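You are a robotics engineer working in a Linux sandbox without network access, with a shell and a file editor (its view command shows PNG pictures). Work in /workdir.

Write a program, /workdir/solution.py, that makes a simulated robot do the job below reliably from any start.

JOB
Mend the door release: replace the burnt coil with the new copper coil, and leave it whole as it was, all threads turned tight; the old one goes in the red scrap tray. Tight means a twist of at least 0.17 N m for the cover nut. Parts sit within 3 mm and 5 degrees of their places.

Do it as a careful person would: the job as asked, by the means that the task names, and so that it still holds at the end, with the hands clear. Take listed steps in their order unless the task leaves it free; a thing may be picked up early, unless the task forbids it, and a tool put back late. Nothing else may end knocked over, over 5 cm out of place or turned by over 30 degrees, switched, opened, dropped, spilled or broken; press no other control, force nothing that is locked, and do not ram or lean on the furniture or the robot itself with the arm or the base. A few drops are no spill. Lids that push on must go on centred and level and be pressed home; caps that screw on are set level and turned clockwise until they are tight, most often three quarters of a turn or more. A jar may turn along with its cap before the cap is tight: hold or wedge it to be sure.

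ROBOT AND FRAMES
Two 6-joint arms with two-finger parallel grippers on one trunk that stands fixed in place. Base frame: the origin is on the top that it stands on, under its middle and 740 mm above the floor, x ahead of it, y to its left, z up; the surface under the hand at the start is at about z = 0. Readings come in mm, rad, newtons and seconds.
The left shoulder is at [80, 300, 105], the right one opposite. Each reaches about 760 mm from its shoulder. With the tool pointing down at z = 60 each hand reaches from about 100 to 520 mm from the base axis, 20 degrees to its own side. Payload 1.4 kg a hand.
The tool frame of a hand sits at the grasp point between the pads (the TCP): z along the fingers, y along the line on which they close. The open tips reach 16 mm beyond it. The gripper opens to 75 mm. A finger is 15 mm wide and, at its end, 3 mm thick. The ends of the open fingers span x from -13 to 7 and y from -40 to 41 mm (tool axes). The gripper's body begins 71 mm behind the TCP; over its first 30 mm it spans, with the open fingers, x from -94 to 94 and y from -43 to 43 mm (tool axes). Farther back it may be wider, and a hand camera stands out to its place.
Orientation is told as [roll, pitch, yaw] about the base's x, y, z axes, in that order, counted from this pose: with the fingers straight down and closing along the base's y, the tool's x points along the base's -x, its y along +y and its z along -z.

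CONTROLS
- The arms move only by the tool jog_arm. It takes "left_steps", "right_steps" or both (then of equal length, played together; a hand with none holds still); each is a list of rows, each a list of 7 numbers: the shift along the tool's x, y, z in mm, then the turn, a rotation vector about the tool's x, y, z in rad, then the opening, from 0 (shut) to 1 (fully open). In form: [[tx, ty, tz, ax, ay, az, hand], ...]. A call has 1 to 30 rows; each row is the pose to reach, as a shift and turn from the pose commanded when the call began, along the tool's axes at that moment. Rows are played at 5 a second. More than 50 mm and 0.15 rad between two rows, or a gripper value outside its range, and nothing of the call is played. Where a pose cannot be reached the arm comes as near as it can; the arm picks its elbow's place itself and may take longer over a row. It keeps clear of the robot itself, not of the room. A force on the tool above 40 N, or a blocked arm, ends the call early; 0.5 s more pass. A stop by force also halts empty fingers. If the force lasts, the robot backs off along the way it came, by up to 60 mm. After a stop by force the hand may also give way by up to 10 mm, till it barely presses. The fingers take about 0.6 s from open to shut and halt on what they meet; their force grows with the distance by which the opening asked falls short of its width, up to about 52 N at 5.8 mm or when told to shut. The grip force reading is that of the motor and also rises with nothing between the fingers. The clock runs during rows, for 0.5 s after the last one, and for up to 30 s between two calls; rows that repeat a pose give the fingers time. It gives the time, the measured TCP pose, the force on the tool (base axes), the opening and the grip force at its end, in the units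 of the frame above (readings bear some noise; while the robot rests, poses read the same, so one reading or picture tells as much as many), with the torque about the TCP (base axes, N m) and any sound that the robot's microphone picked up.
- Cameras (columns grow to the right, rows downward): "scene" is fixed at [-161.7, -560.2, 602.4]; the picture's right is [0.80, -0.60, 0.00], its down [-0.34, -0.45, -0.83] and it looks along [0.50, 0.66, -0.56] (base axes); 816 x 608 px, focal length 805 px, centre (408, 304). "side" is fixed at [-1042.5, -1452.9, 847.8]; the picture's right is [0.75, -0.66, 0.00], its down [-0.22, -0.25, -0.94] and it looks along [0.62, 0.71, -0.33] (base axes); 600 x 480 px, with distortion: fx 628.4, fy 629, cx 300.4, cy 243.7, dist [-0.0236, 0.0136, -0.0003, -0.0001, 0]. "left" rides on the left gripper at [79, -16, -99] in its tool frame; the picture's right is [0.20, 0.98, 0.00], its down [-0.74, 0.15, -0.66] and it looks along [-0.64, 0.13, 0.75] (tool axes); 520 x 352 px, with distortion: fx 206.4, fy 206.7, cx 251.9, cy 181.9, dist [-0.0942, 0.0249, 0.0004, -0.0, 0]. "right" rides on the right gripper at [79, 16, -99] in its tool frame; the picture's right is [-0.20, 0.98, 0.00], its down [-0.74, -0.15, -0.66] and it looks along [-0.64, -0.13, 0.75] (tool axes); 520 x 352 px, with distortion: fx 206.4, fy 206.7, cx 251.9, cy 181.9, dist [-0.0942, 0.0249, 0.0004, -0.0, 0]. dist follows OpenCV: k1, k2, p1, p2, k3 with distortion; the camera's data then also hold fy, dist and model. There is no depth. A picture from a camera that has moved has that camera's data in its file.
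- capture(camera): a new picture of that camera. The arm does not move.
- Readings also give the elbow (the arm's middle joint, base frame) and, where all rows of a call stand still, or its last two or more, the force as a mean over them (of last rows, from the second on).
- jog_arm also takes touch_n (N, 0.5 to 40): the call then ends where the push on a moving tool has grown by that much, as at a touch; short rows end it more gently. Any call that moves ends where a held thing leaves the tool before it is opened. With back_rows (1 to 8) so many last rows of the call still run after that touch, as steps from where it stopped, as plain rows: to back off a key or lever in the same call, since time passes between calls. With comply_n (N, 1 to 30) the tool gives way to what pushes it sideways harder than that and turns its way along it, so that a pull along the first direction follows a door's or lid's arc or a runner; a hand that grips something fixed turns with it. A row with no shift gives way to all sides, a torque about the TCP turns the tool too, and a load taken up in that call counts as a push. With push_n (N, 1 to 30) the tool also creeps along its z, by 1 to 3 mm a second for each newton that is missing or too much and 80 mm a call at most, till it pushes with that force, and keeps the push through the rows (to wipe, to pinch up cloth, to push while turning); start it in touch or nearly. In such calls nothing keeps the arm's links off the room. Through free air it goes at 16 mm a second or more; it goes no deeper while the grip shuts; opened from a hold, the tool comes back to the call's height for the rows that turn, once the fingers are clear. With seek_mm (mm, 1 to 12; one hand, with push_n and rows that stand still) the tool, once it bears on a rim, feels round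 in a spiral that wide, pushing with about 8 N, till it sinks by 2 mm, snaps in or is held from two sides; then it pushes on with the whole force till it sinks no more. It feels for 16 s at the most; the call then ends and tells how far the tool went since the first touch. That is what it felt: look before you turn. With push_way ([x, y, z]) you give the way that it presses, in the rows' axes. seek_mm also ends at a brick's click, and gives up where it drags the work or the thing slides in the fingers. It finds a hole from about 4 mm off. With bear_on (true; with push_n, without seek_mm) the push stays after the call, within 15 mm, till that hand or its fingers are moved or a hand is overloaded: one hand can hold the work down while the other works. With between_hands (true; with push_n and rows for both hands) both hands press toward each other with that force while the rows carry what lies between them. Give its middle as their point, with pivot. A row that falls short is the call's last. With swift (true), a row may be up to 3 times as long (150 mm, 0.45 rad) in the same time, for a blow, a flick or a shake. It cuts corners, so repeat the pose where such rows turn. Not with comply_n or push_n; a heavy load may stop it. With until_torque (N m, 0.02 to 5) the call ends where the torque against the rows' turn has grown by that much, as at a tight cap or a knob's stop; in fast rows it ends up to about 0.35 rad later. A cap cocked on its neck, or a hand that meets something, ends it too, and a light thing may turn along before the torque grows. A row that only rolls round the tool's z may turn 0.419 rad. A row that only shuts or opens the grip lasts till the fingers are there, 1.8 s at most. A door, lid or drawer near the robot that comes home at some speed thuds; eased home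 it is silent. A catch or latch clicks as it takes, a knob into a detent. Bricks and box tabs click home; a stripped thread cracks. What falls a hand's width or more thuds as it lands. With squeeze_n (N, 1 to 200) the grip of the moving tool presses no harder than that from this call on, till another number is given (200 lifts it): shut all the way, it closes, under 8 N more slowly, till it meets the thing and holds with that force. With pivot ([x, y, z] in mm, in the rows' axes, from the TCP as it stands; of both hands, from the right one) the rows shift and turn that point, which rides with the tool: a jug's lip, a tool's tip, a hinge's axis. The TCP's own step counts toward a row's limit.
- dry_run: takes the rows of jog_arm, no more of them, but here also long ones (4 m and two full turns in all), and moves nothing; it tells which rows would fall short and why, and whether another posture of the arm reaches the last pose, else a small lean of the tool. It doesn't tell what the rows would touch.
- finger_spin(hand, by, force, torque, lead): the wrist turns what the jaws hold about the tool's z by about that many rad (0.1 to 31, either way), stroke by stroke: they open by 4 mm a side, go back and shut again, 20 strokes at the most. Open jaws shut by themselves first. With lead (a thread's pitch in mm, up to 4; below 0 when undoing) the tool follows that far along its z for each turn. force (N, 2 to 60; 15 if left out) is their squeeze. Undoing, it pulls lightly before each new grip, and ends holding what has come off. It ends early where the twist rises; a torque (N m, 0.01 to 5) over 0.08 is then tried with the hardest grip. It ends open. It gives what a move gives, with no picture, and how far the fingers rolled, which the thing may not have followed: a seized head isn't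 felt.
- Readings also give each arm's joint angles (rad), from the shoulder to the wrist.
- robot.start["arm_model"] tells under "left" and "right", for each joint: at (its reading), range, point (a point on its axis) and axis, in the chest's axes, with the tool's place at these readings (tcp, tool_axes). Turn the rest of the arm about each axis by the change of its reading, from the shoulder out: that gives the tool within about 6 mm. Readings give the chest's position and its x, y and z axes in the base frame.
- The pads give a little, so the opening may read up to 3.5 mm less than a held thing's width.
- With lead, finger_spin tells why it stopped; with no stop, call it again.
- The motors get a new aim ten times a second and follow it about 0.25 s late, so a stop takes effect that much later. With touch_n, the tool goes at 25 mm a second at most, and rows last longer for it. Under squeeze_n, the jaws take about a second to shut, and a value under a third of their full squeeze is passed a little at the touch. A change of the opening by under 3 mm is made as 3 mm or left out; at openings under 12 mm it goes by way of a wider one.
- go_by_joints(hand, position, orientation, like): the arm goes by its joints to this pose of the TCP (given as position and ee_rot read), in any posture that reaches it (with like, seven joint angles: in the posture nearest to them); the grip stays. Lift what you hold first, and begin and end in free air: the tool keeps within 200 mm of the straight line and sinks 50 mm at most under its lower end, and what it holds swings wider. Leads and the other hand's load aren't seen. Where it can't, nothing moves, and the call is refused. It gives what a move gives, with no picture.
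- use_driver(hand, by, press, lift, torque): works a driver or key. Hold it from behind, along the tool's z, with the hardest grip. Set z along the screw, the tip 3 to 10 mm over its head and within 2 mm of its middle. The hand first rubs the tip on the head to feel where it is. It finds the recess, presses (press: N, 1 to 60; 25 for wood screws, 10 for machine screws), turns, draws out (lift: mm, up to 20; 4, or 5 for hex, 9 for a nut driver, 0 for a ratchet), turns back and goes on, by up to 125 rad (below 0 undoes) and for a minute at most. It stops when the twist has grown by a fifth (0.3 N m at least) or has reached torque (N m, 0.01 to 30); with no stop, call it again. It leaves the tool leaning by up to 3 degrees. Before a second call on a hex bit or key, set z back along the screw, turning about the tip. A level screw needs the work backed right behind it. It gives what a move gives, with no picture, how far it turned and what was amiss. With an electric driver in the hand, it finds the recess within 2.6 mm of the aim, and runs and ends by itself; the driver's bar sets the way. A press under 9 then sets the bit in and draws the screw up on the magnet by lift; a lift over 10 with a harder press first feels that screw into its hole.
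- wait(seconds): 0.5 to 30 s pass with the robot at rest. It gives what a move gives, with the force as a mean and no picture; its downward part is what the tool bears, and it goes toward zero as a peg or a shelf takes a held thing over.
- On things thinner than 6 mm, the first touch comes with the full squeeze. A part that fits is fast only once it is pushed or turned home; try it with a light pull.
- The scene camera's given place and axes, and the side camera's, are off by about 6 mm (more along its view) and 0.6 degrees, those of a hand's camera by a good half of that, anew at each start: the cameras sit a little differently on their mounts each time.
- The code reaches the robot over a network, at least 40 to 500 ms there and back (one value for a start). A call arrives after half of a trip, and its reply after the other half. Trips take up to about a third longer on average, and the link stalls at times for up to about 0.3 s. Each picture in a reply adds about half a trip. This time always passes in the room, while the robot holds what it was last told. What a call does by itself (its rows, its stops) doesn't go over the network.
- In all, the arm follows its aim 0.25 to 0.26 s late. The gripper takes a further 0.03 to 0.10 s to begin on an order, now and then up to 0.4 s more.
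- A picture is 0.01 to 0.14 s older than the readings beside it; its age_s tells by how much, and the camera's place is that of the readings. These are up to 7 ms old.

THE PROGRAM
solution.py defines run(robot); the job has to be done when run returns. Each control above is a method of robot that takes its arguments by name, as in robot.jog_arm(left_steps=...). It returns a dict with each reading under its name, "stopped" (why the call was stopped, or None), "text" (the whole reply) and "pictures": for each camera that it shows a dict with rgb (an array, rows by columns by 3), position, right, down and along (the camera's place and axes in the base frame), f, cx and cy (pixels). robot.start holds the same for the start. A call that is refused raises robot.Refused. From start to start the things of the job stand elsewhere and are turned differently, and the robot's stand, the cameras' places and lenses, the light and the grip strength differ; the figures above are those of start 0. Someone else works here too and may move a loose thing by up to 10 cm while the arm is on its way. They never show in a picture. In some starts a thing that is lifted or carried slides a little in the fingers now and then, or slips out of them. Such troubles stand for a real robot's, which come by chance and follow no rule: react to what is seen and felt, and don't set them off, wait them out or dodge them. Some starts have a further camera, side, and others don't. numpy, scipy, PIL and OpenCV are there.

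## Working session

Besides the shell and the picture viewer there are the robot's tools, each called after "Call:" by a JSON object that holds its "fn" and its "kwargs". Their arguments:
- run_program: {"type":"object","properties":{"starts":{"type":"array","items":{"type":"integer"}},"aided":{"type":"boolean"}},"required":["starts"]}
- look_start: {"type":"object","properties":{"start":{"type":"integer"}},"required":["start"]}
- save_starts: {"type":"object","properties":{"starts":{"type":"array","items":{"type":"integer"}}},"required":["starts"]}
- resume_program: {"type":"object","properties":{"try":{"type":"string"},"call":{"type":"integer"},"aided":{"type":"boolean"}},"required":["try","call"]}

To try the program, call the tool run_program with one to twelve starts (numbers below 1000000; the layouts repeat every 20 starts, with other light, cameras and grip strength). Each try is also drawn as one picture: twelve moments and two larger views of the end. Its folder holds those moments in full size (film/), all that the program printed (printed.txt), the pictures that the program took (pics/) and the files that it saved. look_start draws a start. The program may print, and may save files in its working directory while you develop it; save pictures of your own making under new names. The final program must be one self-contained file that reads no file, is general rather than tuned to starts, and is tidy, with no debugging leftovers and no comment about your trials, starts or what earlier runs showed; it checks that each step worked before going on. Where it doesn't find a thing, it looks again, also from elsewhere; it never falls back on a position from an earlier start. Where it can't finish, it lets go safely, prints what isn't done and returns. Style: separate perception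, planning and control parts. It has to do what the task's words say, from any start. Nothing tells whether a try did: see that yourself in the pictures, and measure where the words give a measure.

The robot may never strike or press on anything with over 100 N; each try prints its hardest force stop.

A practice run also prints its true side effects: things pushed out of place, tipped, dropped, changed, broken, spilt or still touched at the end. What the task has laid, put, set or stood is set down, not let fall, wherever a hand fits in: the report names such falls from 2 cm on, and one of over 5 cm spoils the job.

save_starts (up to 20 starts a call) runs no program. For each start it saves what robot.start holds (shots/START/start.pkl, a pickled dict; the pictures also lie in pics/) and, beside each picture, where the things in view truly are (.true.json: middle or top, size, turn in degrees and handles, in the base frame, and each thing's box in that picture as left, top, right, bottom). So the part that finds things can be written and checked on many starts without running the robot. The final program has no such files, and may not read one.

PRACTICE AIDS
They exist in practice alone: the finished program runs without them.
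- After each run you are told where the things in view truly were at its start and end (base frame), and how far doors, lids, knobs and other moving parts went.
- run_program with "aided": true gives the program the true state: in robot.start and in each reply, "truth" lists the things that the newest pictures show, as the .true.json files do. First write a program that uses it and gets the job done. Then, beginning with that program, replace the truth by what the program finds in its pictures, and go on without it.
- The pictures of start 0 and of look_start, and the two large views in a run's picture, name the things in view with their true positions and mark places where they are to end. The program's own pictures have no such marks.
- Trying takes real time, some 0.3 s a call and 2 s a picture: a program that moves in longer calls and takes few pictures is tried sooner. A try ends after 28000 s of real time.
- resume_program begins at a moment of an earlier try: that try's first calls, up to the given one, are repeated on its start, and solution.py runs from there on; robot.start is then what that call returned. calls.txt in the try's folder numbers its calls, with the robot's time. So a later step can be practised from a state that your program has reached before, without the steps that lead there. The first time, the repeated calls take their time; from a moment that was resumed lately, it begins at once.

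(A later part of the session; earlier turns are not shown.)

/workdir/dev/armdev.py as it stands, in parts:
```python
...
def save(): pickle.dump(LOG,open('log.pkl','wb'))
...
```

```bash
cd /workdir && md5sum solution.py dev/core047.py && ls runs/049_start446 runs/049_start446/film && python3 -c "
from PIL import Image
import glob
for f in sorted(glob.glob('runs/049_start446/film/*'))[-4:]+['runs/049_start446/film.png']:
    print(f, Image.open(f).size)
"; grep -H "Trying again\|Not done\|not done" runs/049_start*/printed.txt runs/047_start*/printed.txt; ls dev | head -80
```

```text
0a9bc34ec67553ac88ed073cfd54a5f6  solution.py
0a9bc34ec67553ac88ed073cfd54a5f6  dev/core047.py
runs/049_start446:
calls.txt
film
film.png
pics
printed.txt
solution.py

runs/049_start446/film:
00_0s.png
01_82s.png
02_112s.png
03_173s.png
04_246s.png
05_311s.png
06_436s.png
07_545s.png
08_751s.png
09_1034s.png
10_1153s.png
11_1327s.png
runs/049_start446/film/08_751s.png (640, 400)
runs/049_start446/film/09_1034s.png (640, 400)
runs/049_start446/film/10_1153s.png (640, 400)
runs/049_start446/film/11_1327s.png (640, 400)
runs/049_start446/film.png (1280, 1000)
runs/049_start446/printed.txt:Trying again: the retainer bar is not where it was.
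runs/049_start454/printed.txt:Trying again: the new coil is not where it was.
runs/049_start458/printed.txt:Trying again: the cover is not where it was.
runs/049_start459/printed.txt:Trying again: the new coil slipped out of the left hand.
runs/049_start459/printed.txt:Trying again: the cover is not where it was.
runs/049_start460/printed.txt:Trying again: the new coil slipped out of the left hand.
runs/047_start440/printed.txt:Trying again: the cover is not where it was.
runs/047_start440/printed.txt:Trying again: the new coil has slid in the fingers.
runs/047_start441/printed.txt:Trying again: the new coil is not where it was.
runs/047_start442/printed.txt:Trying again: the burnt coil slipped out of the left hand.
runs/047_start442/printed.txt:Trying again: the burnt coil is not where it was.
runs/047_start443/printed.txt:Trying again: the cover has slid in the fingers.
runs/047_start444/printed.txt:Trying again: the cover slipped out of the left hand.
runs/047_start451/printed.txt:Trying again: the cover slipped out of the left hand.
runs/047_start451/printed.txt:Trying again: the new coil is not where it was.
runs/047_start457/printed.txt:Trying again: the cover nut is not where it was.
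runs/047_start457/printed.txt:Trying again: the cover nut does not go in.
D.pkl
D2.pkl
D3.pkl
F.pkl
__pycache__
a.png
armdev.py
b.png
ba.py
c.png
core.py
core024.py
core026.py
core027.py
core029.py
core031.py
core032.py
core034.py
core037.py
core042.py
core047.py
coreB.py
dev2.py
dims.pkl
dims.py
dry.pkl
ed.py
ends.py
hops.txt
inc.sh
ins.py
kin.py
kin1.pkl
loc.py
mk.py
model.py
mont.py
pp.py
prs.py
raw.py
reach.py
sheet.py
sheet0.png
sheet1.png
show.py
sink.py
sink2.py
solution_keep.py
solution_near.py
solution_peek.py
solution_torque.py
solution_wrap.py
src_024
src_026
src_027
src_029
src_031
src_034
src_037
src_042
src_047
t1.py
t10.py
t11.py
t12.py
t13.py
t14.py
t15.py
t16.py
t2.py
t3.py
t30.py
t4.py
t40.py
t41.py
t42.py
t43.py
t44.py
t45.py
t46.py
```

View /workdir/runs/049_start459/film.png

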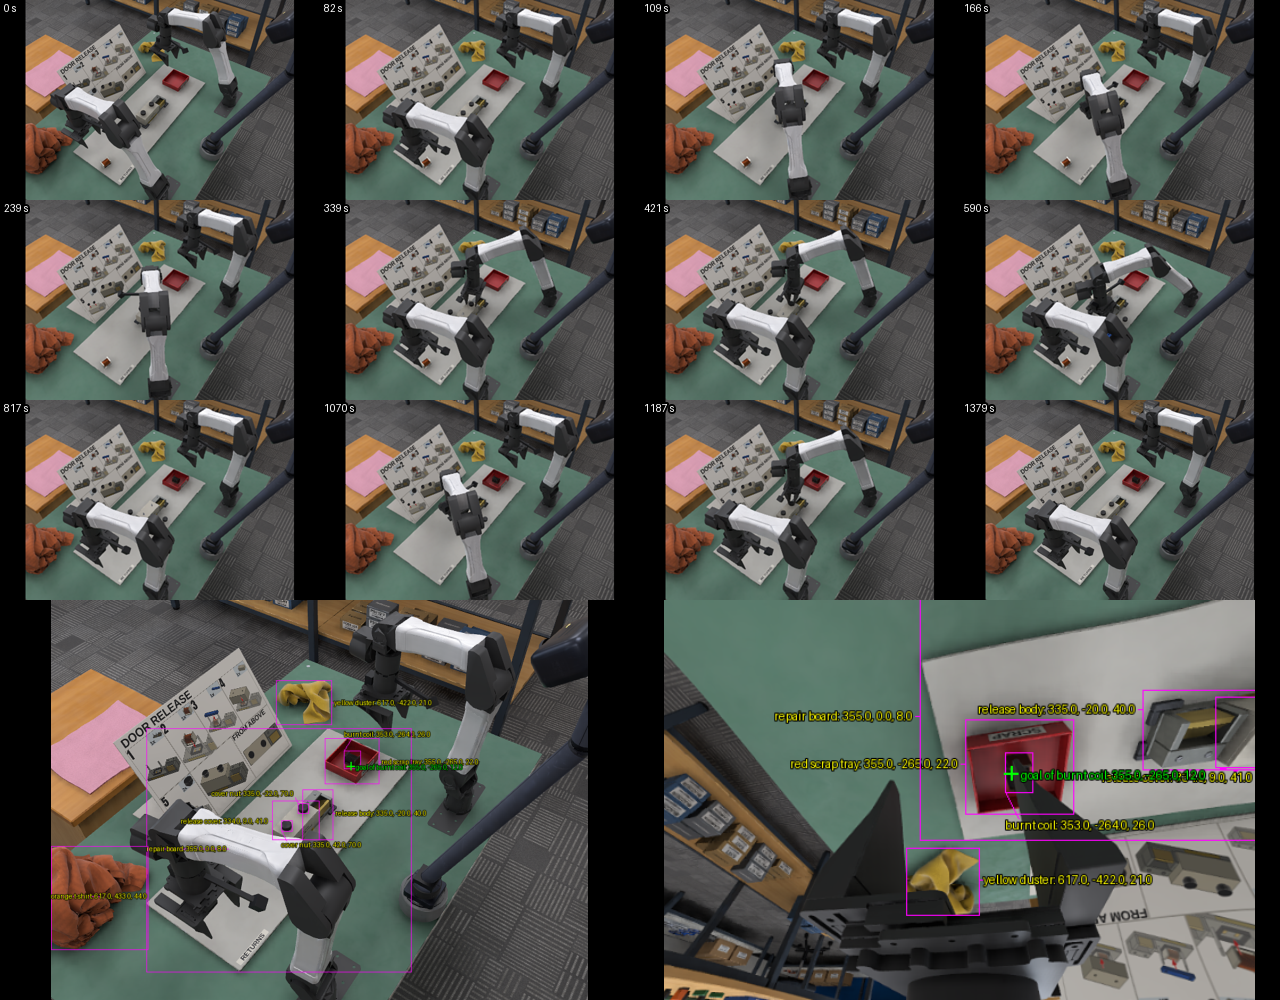

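```bash
cd /workdir && cat dev/ends.py; echo ------; diff dev/solution_torque.py solution.py | head -90; echo -----
```

```text
import sys,glob,cv2,numpy as np
ims=[]
for r in sorted(glob.glob('/workdir/runs/%s*'%sys.argv[1])):
    f=sorted(glob.glob(r+'/film/*.png'))[-1]; im=cv2.imread(f); h,w=im.shape[:2]
    im=cv2.resize(im[int(h*.18):,int(w*.22):],(480,376),interpolation=cv2.INTER_AREA); cv2.putText(im,r.split('start')[-1],(5,22),0,.8,(0,255,255),2); ims.append(im)
while len(ims)%4: ims.append(ims[0]*0)
cv2.imwrite('/workdir/dev/a.png',np.vstack([np.hstack(ims[i:i+4]) for i in range(0,len(ims),4)]))
------
1,3c1,2113
< import sys; sys.path.insert(0,'/workdir/dev')
< import wrap, numpy as np
< from wrap import core, S
---
> """Mend the door release: take it apart, swap the burnt coil for the new one, put it together.
> 
> Lengths are in mm, angles in rad, and poses are 4 x 4 matrices in these frames:
>   bench: on the table under the middle of the release's cover, z up, the latch housing at -y;
>   part:  at the middle of a part's underside, z up, x along its length;
>   hand:  at the grasp point, z up the fingers, x away from the camera, the jaws closing along y.
> 
> The arms' readings are degrees off, so each hand is guided by its own camera: the edges of models
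> of the things are fitted to its pictures, which tells where the hand and the things truly are.
> """
> import contextlib
> import copy
> import itertools
> 
> import cv2
> import numpy as np
> 
> 
> class Setback(Exception):
>     """A step went wrong in a way that another attempt may mend."""
> 
> 
> class Unfinished(Exception):
>     """The job cannot go on."""
> 
> 
> # ------------------------------------------------------------------------------------------------
> # Geometry
> # ------------------------------------------------------------------------------------------------
> 
> TOOL_SIGNS = np.array([-1.0, 1.0, -1.0])  # The tool's axes in the hand frame.
> ACROSS, UP = np.eye(3)[1:]
> 
> 
> def rotation(vector):
>     return cv2.Rodrigues(np.array(vector, float))[0]
> 
> 
> def rotation_vector(axes):
>     return cv2.Rodrigues(np.array(axes, float))[0].ravel()
> 
> 
> def aligning(way, goal):
>     """The rotation vector that turns one unit vector into another."""
>     axis = np.cross(way, goal) + [1e-9, 0, 0]
>     return axis / np.linalg.norm(axis) * np.arccos(np.clip(way @ goal, -1, 1))
> 
> 
> def nearest_rotation(axes):
>     u, _, v = np.linalg.svd(axes)
>     return u @ v
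> 
> 
> def pose(position, axes):
>     result = np.eye(4)
>     result[:3, :3], result[:3, 3] = axes, position
>     return result
> 
> 
> def level(x=0.0, y=0.0, z=0.0, yaw=0.0):
>     return pose([x, y, z], rotation([0, 0, yaw]))
> 
> 
> def raised(frame, height):
>     return level(z=height) @ frame
> 
> 
> def inverse(frame):
>     return pose(-frame[:3, :3].T @ frame[:3, 3], frame[:3, :3].T)
> 
> 
> def transform(frame, points):
>     return np.asarray(points) @ frame[:3, :3].T + frame[:3, 3]
> 
> 
> def twist(motion):
>     """The pose given by a shift and a rotation vector."""
>     return pose(motion[:3], rotation(motion[3:]))
> 
> 
> def untwist(frame):
>     return np.r_[frame[:3, 3], rotation_vector(frame[:3, :3])]
> 
> 
> def adjoint(frame):
-----
```

```bash
cd /workdir && python3 - <<'E'
from PIL import Image, ImageDraw
import glob
ds=sorted(glob.glob('runs/049_start*'))
W,H=533,333
sheet=Image.new('RGB',(W*3,H*4))
for i,d in enumerate(ds):
    f=sorted(glob.glob(d+'/film/*'))[-1]
    im=Image.open(f).convert('RGB').resize((W,H),Image.LANCZOS)
    ImageDraw.Draw(im).text((4,4),d[-3:],fill=(255,255,0))
    sheet.paste(im,((i%3)*W,(i//3)*H))
sheet.save('dev/ends049.png')
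E
ls runs/049_start459/pics | wc -l; ls runs/049_start459/pics | tail -8; grep -n -i "left the tool\|thud\|leaves\|slip" runs/049_start459/calls.txt runs/049_start460/calls.txt | cut -c1-260 | head
```

```text
300
614_right.json
614_right.png
619_right.json
619_right.png
624_right.json
624_right.png
627_right.json
627_right.png
```

View /workdir/dev/ends049.png

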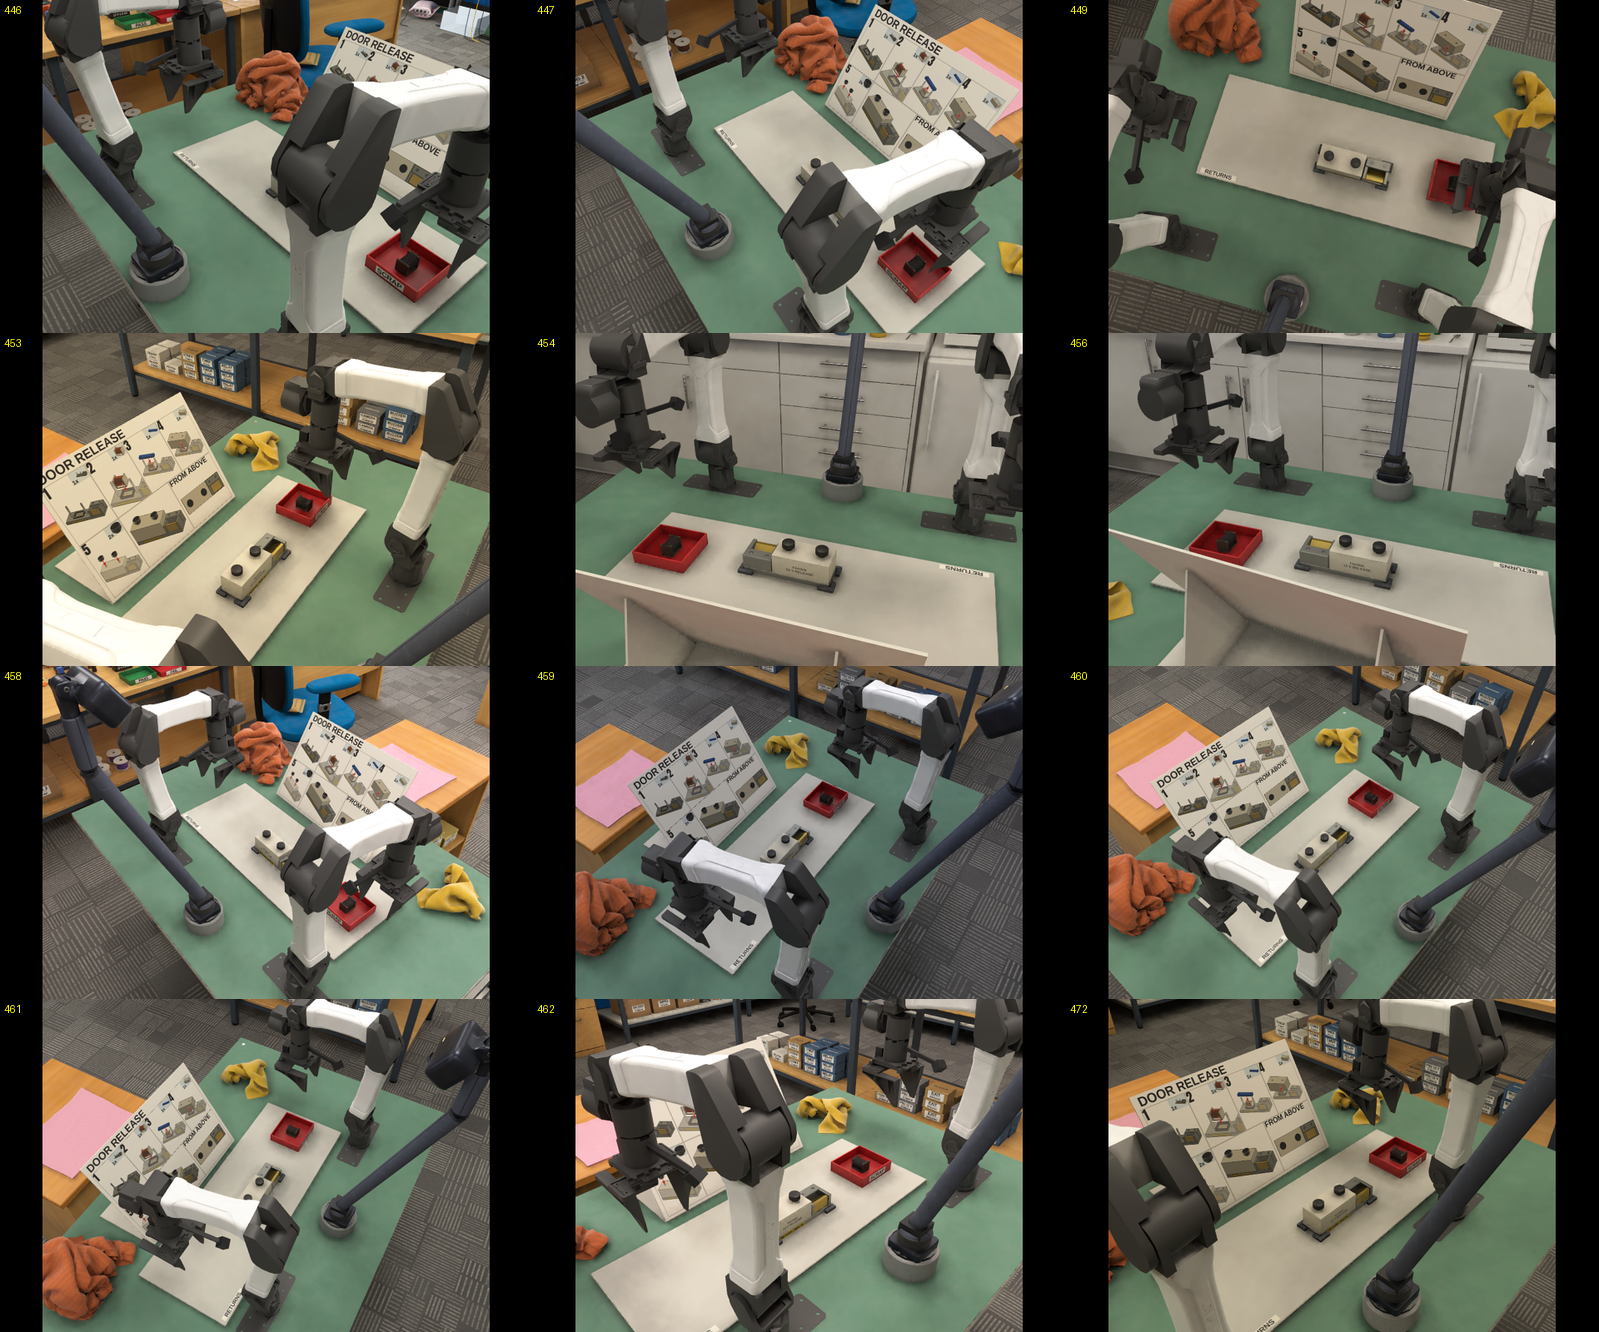

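```bash
cd /workdir && cat dev/solution_torque.py; echo ------; cat runs/048*/printed.txt | tail -60 | cut -c1-200; echo -----; tail -30 runs/049_start459/calls.txt | cut -c1-200
```

```text
import sys; sys.path.insert(0,'/workdir/dev')
import wrap, numpy as np
from wrap import core, S
def run(robot):
    last={}
    class R:
        start=robot.start; Refused=robot.Refused
        def __getattr__(s,n):
            def call(**k):
                d=getattr(robot,n)(**k); last.update(d); return d
            return call
    R.start=dict(robot.start); R.start['pictures']={s:robot.capture(camera=s)['pictures'][s] for s in ('left','right')}
    if 'arm_model' not in R.start:
        import pickle; R.start['arm_model']=pickle.load(open('/workdir/shots/0/start.pkl','rb'))['arm_model']
    def after(job,r):
        for nut,key in zip(job.world.nuts,('nutA','nutB')):
            arm,low,high=core.plan_turning(job.arms,nut); job.use(arm); mid=(low+high)/2
            def yaw():
                job.look(arm); return wrap.truth_of(key,nut.centre)['yaw']
            mz=lambda: last[arm.side+'_ft_torque'][2]
            job.grip_nut(arm,nut,mid); y0=yaw(); m0=mz()
            st=job.turn_nut(arm,nut,-0.6,0.015,until_torque=0.17); m1=mz(); arm.let_go(); y1=yaw()
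            print(key,arm.side,'tighten with 0.17: stopped',st,'nut yaw',y0,'->',y1,'Mz',m0,m1)
            job.grip_nut(arm,nut,mid); job.turn_nut(arm,nut,1.1,0.06); arm.let_go(); y2=yaw()
            job.grip_nut(arm,nut,high); out=[]
            for k in range(22):
                job.turn_nut(arm,nut,-0.07,0.07); m=mz(); out.append('%d:%.2f'%(core.wrap(np.radians(yaw()-y0))*57.3,m))
                if len(out)>6 and int(out[-1].split(':')[0])<-3: break
            print('  undone to',y2,'; again (deg from where it was left : Mz)',' '.join(out)); arm.let_go()
    wrap.run(R(),upto=2,after=after)
------
nutA left tighten with 0.17: stopped True nut yaw 119.0 -> 119.0 Mz -0.02 0.02
  undone to -179.0 ; again (deg from where it was left : Mz) 58:0.12 54:0.14 50:0.12 45:0.08 41:0.12 37:0.12 33:0.12 29:0.13 26:0.12 22:0.11 19:0.18 16:0.20 13:0.20 10:0.23 9:0.29 6:0.29 4:0.38 3:0.39
nutB left tighten with 0.17: stopped True nut yaw -151.0 -> -151.0 Mz 0.01 0.04
  undone to -89.0 ; again (deg from where it was left : Mz) 58:0.09 54:0.12 51:0.12 47:0.12 43:0.10 39:0.11 35:0.13 31:0.11 28:0.13 24:0.12 21:0.13 17:0.15 14:0.21 11:0.24 9:0.28 6:0.32 4:0.35 2:0.35 
OK calls 156 looks 69 t 1695.9 real 477
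-----
547 1309.2 s jog_arm
548 1314.4 s jog_arm
549 1316.0 s jog_arm
550 1320.0 s jog_arm
551 1320.0 s capture
552 1321.8 s jog_arm
553 1331.7 s jog_arm
554 1333.3 s jog_arm
555 1336.7 s jog_arm
556 1336.7 s capture
557 1338.5 s jog_arm
558 1348.0 s jog_arm
559 1349.6 s jog_arm
560 1352.8 s jog_arm
561 1352.8 s capture
562 1354.6 s jog_arm
563 1356.7 s jog_arm
564 1358.4 s jog_arm
565 1359.7 s jog_arm
566 1359.8 s capture
567 1361.5 s jog_arm
568 1364.0 s jog_arm
569 1365.6 s jog_arm
570 1367.8 s jog_arm
571 1367.8 s capture
572 1373.5 s jog_arm
573 1374.7 s jog_arm
574 1374.7 s capture
575 1376.7 s jog_arm
576 1379.4 s jog_arm
```

```bash
cd /workdir && cp dev/solution_torque.py solution.py && tail -1 runs/049_start472/calls.txt && tail -1 runs/049_start459/calls.txt
```

```text
515 1394.8 s jog_arm
576 1379.4 s jog_arm
```

Call:
{"fn": "resume_program", "kwargs": {"try": "049_start472", "call": 515, "aided": true}}

```text
start 472: the program ran to its end; ended at 1637 s after 146 calls; force stops 0; side effects: none; picture: runs/050_start472/film.png
truly, at the start (base frame, mm): copper coil middle [258.0, 182.0, 22.0], turned -66.0 degrees; release cover middle [235.0, -90.0, 41.0], turned -90.0 degrees; cover nut middle [235.0, -58.0, 70.0], turned -90.0 degrees; cover nut middle [235.0, -122.0, 70.0], turned -90.0 degrees; red scrap tray top [255.0, -365.0, 12.0], turned -90.0 degrees; orange t-shirt middle [516.0, 333.0, 43.0], its own corners (two of the hem, then the upper outer ends) [[423.0, 325.0, 3.0], [527.0, 352.0, 2.0], [437.0, 204.0, 12.0], [448.0, 392.0, 1.0]], the middle of its top edge [627.0, 301.0, 4.0], 12% lying open; red scrap tray middle [255.0, -365.0, 22.0], turned -90.0 degrees; release leaflet middle [523.0, -86.0, 133.0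], turned -89.0 degrees; release body middle [235.0, -120.0, 40.0], turned -90.0 degrees; repair board middle [255.0, -100.0, 8.0], turned -90.0 degrees; yellow duster middle [517.0, -522.0, 21.0], its own corners [[602.0, -478.0, 1.0], [563.0, -566.0, 1.0], [567.0, -551.0, 3.0], [461.0, -432.0, 1.0]], 22% lying open
truly, at the end (base frame, mm): copper coil middle [236.0, -90.0, 34.0], turned -90.0 degrees; release cover middle [235.0, -91.0, 41.0], turned -90.0 degrees; cover nut middle [235.0, -58.0, 70.0], turned 108.0 degrees; cover nut middle [235.0, -122.0, 70.0], turned 93.0 degrees; burnt coil middle [254.0, -366.0, 26.0], turned -179.0 degrees; red scrap tray top [255.0, -365.0, 12.0], turned -90.0 degrees; release body middle [235.0, -120.0, 40.0], turned -90.0 degrees; repair board middle [255.0, -100.0, 8.0], turned -90.0 degrees; orange t-shirt middle [516.0, 333.0, 43.0], its own corners (two of the hem, then the upper outer ends) [[423.0, 325.0, 3.0], [527.0, 352.0, 2.0], [437.0, 204.0, 12.0], [448.0, 392.0, 1.0]], the middle of its top edge [627.0, 301.0, 4.0], 12% lying open; red scrap tray middle [255.0, -365.0, 22.0], turned -90.0 degrees; release leaflet middle [523.0, -86.0, 133.0], turned -89.0 degrees
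nutA right tighten with 0.17: stopped True nut yaw 110.0 -> 110.0 Mz 0.03 0.05
  undone to 173.0 ; again (deg from where it was left : Mz) 59:0.13 55:0.15 52:0.17 49:0.12 45:0.13 41:0.15 38:0.09 34:0.13 30:0.12 27:0.13 23:0.14 19:0.16 16:0.18 13:0.21 11:0.29 8:0.27 6:0.34 4:0.35 2:0.36 1:0.39 -1:0.43 -2:0.42
nutB right tighten with 0.17: stopped True nut yaw 96.0 -> 96.0 Mz -0.01 0.04
  undone to 158.0 ; again (deg from where it was left : Mz) 59:0.13 55:0.13 52:0.12 48:0.12 45:0.10 41:0.16 37:0.13 33:0.14 29:0.10 25:0.07 21:0.11 18:0.22 15:0.21 12:0.29 9:0.33 7:0.34 5:0.40 3:0.39 2:0.42 0:0.41 -1:0.45 -3:0.47
OK calls 144 looks 65 t 1637.3 real 475
```

Call:
{"fn": "resume_program", "kwargs": {"try": "049_start459", "call": 576, "aided": true}}

```text
start 459: the program ran to its end; ended at 1595 s after 155 calls; force stops 0; side effects: none; picture: runs/051_start459/film.png
truly, at the start (base frame, mm): copper coil middle [327.0, 312.0, 22.0], turned -102.0 degrees; release cover middle [335.0, 10.0, 41.0], turned -90.0 degrees; cover nut middle [335.0, 42.0, 70.0], turned -90.0 degrees; cover nut middle [335.0, -22.0, 70.0], turned -90.0 degrees; red scrap tray top [355.0, -265.0, 12.0], turned -90.0 degrees; red scrap tray middle [355.0, -265.0, 22.0], turned -90.0 degrees; yellow duster middle [617.0, -422.0, 21.0], its own corners [[702.0, -378.0, 1.0], [663.0, -466.0, 1.0], [667.0, -451.0, 3.0], [561.0, -332.0, 1.0]], 22% lying open; orange t-shirt middle [617.0, 433.0, 44.0], its own corners (two of the hem, then the upper outer ends) [[523.0, 425.0, 4.0], [627.0, 452.0, 2.0], [536.0, 304.0, 12.0], [548.0, 492.0, 1.0]], the middle of its top edge [727.0, 401.0, 4.0], 12% lying open; release body middle [335.0, -20.0, 40.0], turned -90.0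 degrees; repair board middle [355.0, 0.0, 8.0], turned -90.0 degrees; release leaflet middle [622.0, -23.0, 133.0], turned -88.0 degrees
truly, at the end (base frame, mm): copper coil middle [335.0, 9.0, 34.0], turned 90.0 degrees; release cover middle [334.0, 9.0, 41.0], turned -90.0 degrees; cover nut middle [335.0, 42.0, 70.0], turned 69.0 degrees; cover nut middle [335.0, -22.0, 70.0], turned -56.0 degrees; burnt coil middle [353.0, -264.0, 26.0], turned -179.0 degrees; red scrap tray top [355.0, -265.0, 12.0], turned -90.0 degrees; release body middle [335.0, -20.0, 40.0], turned -90.0 degrees; repair board middle [355.0, 0.0, 8.0], turned -90.0 degrees; red scrap tray middle [355.0, -265.0, 22.0], turned -90.0 degrees; release leaflet middle [622.0, -23.0, 133.0], turned -88.0 degrees; orange t-shirt middle [617.0, 433.0, 44.0], its own corners (two of the hem, then the upper outer ends) [[523.0, 425.0, 4.0], [627.0, 452.0, 2.0], [536.0, 304.0, 12.0], [548.0, 492.0, 1.0]], the middle of its top edge [727.0, 401.0, 4.0], 12% lying open
nutA left tighten with 0.17: stopped True nut yaw 71.0 -> 71.0 Mz -0.02 0.0
  undone to 133.0 ; again (deg from where it was left : Mz) 59:0.10 55:0.09 51:0.13 47:0.06 43:0.08 39:0.08 36:0.10 32:0.12 28:0.09 24:0.11 20:0.12 17:0.16 14:0.17 11:0.20 9:0.27 6:0.28 4:0.30 2:0.34 1:0.33 0:0.34 -1:0.34 -1:0.41
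nutB right tighten with 0.17: stopped True nut yaw -52.0 -> -52.0 Mz 0.03 0.03
  undone to 8.0 ; again (deg from where it was left : Mz) 56:0.11 51:0.10 47:0.11 42:0.12 37:0.06 33:0.11 29:0.10 25:0.12 21:0.14 17:0.21 14:0.20 11:0.30 8:0.33 6:0.35 4:0.39 2:0.41 1:0.45 -1:0.47 -2:0.49 -3:0.51 -4:0.47
OK calls 153 looks 68 t 1594.9 real 454
```

```bash
cd /workdir && cp dev/core047.py solution.py && md5sum solution.py runs/049_start446/solution.py runs/047_start440/solution.py
```

```text
0a9bc34ec67553ac88ed073cfd54a5f6  solution.py
0a9bc34ec67553ac88ed073cfd54a5f6  runs/049_start446/solution.py
0a9bc34ec67553ac88ed073cfd54a5f6  runs/047_start440/solution.py
```

```bash
cd /workdir && for d in runs/047_start* runs/049_start*; do cmp -s solution.py $d/solution.py && echo same; done | uniq -c && python3 -m py_compile solution.py && grep -nE "^(import|from) |^def run" solution.py && cat runs/047_start*/printed.txt runs/049_start*/printed.txt | grep -v "^Done" | sed -E 's/.*(slipped out|has slid|not where it was|does not go in).*/\1/' | sort | uniq -c
```

```text
     24 same
11:import contextlib
12:import copy
13:import itertools
15:import cv2
16:import numpy as np
2114:def run(robot):
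      1 does not go in
      2 has slid
      9 not where it was
      5 slipped out
```

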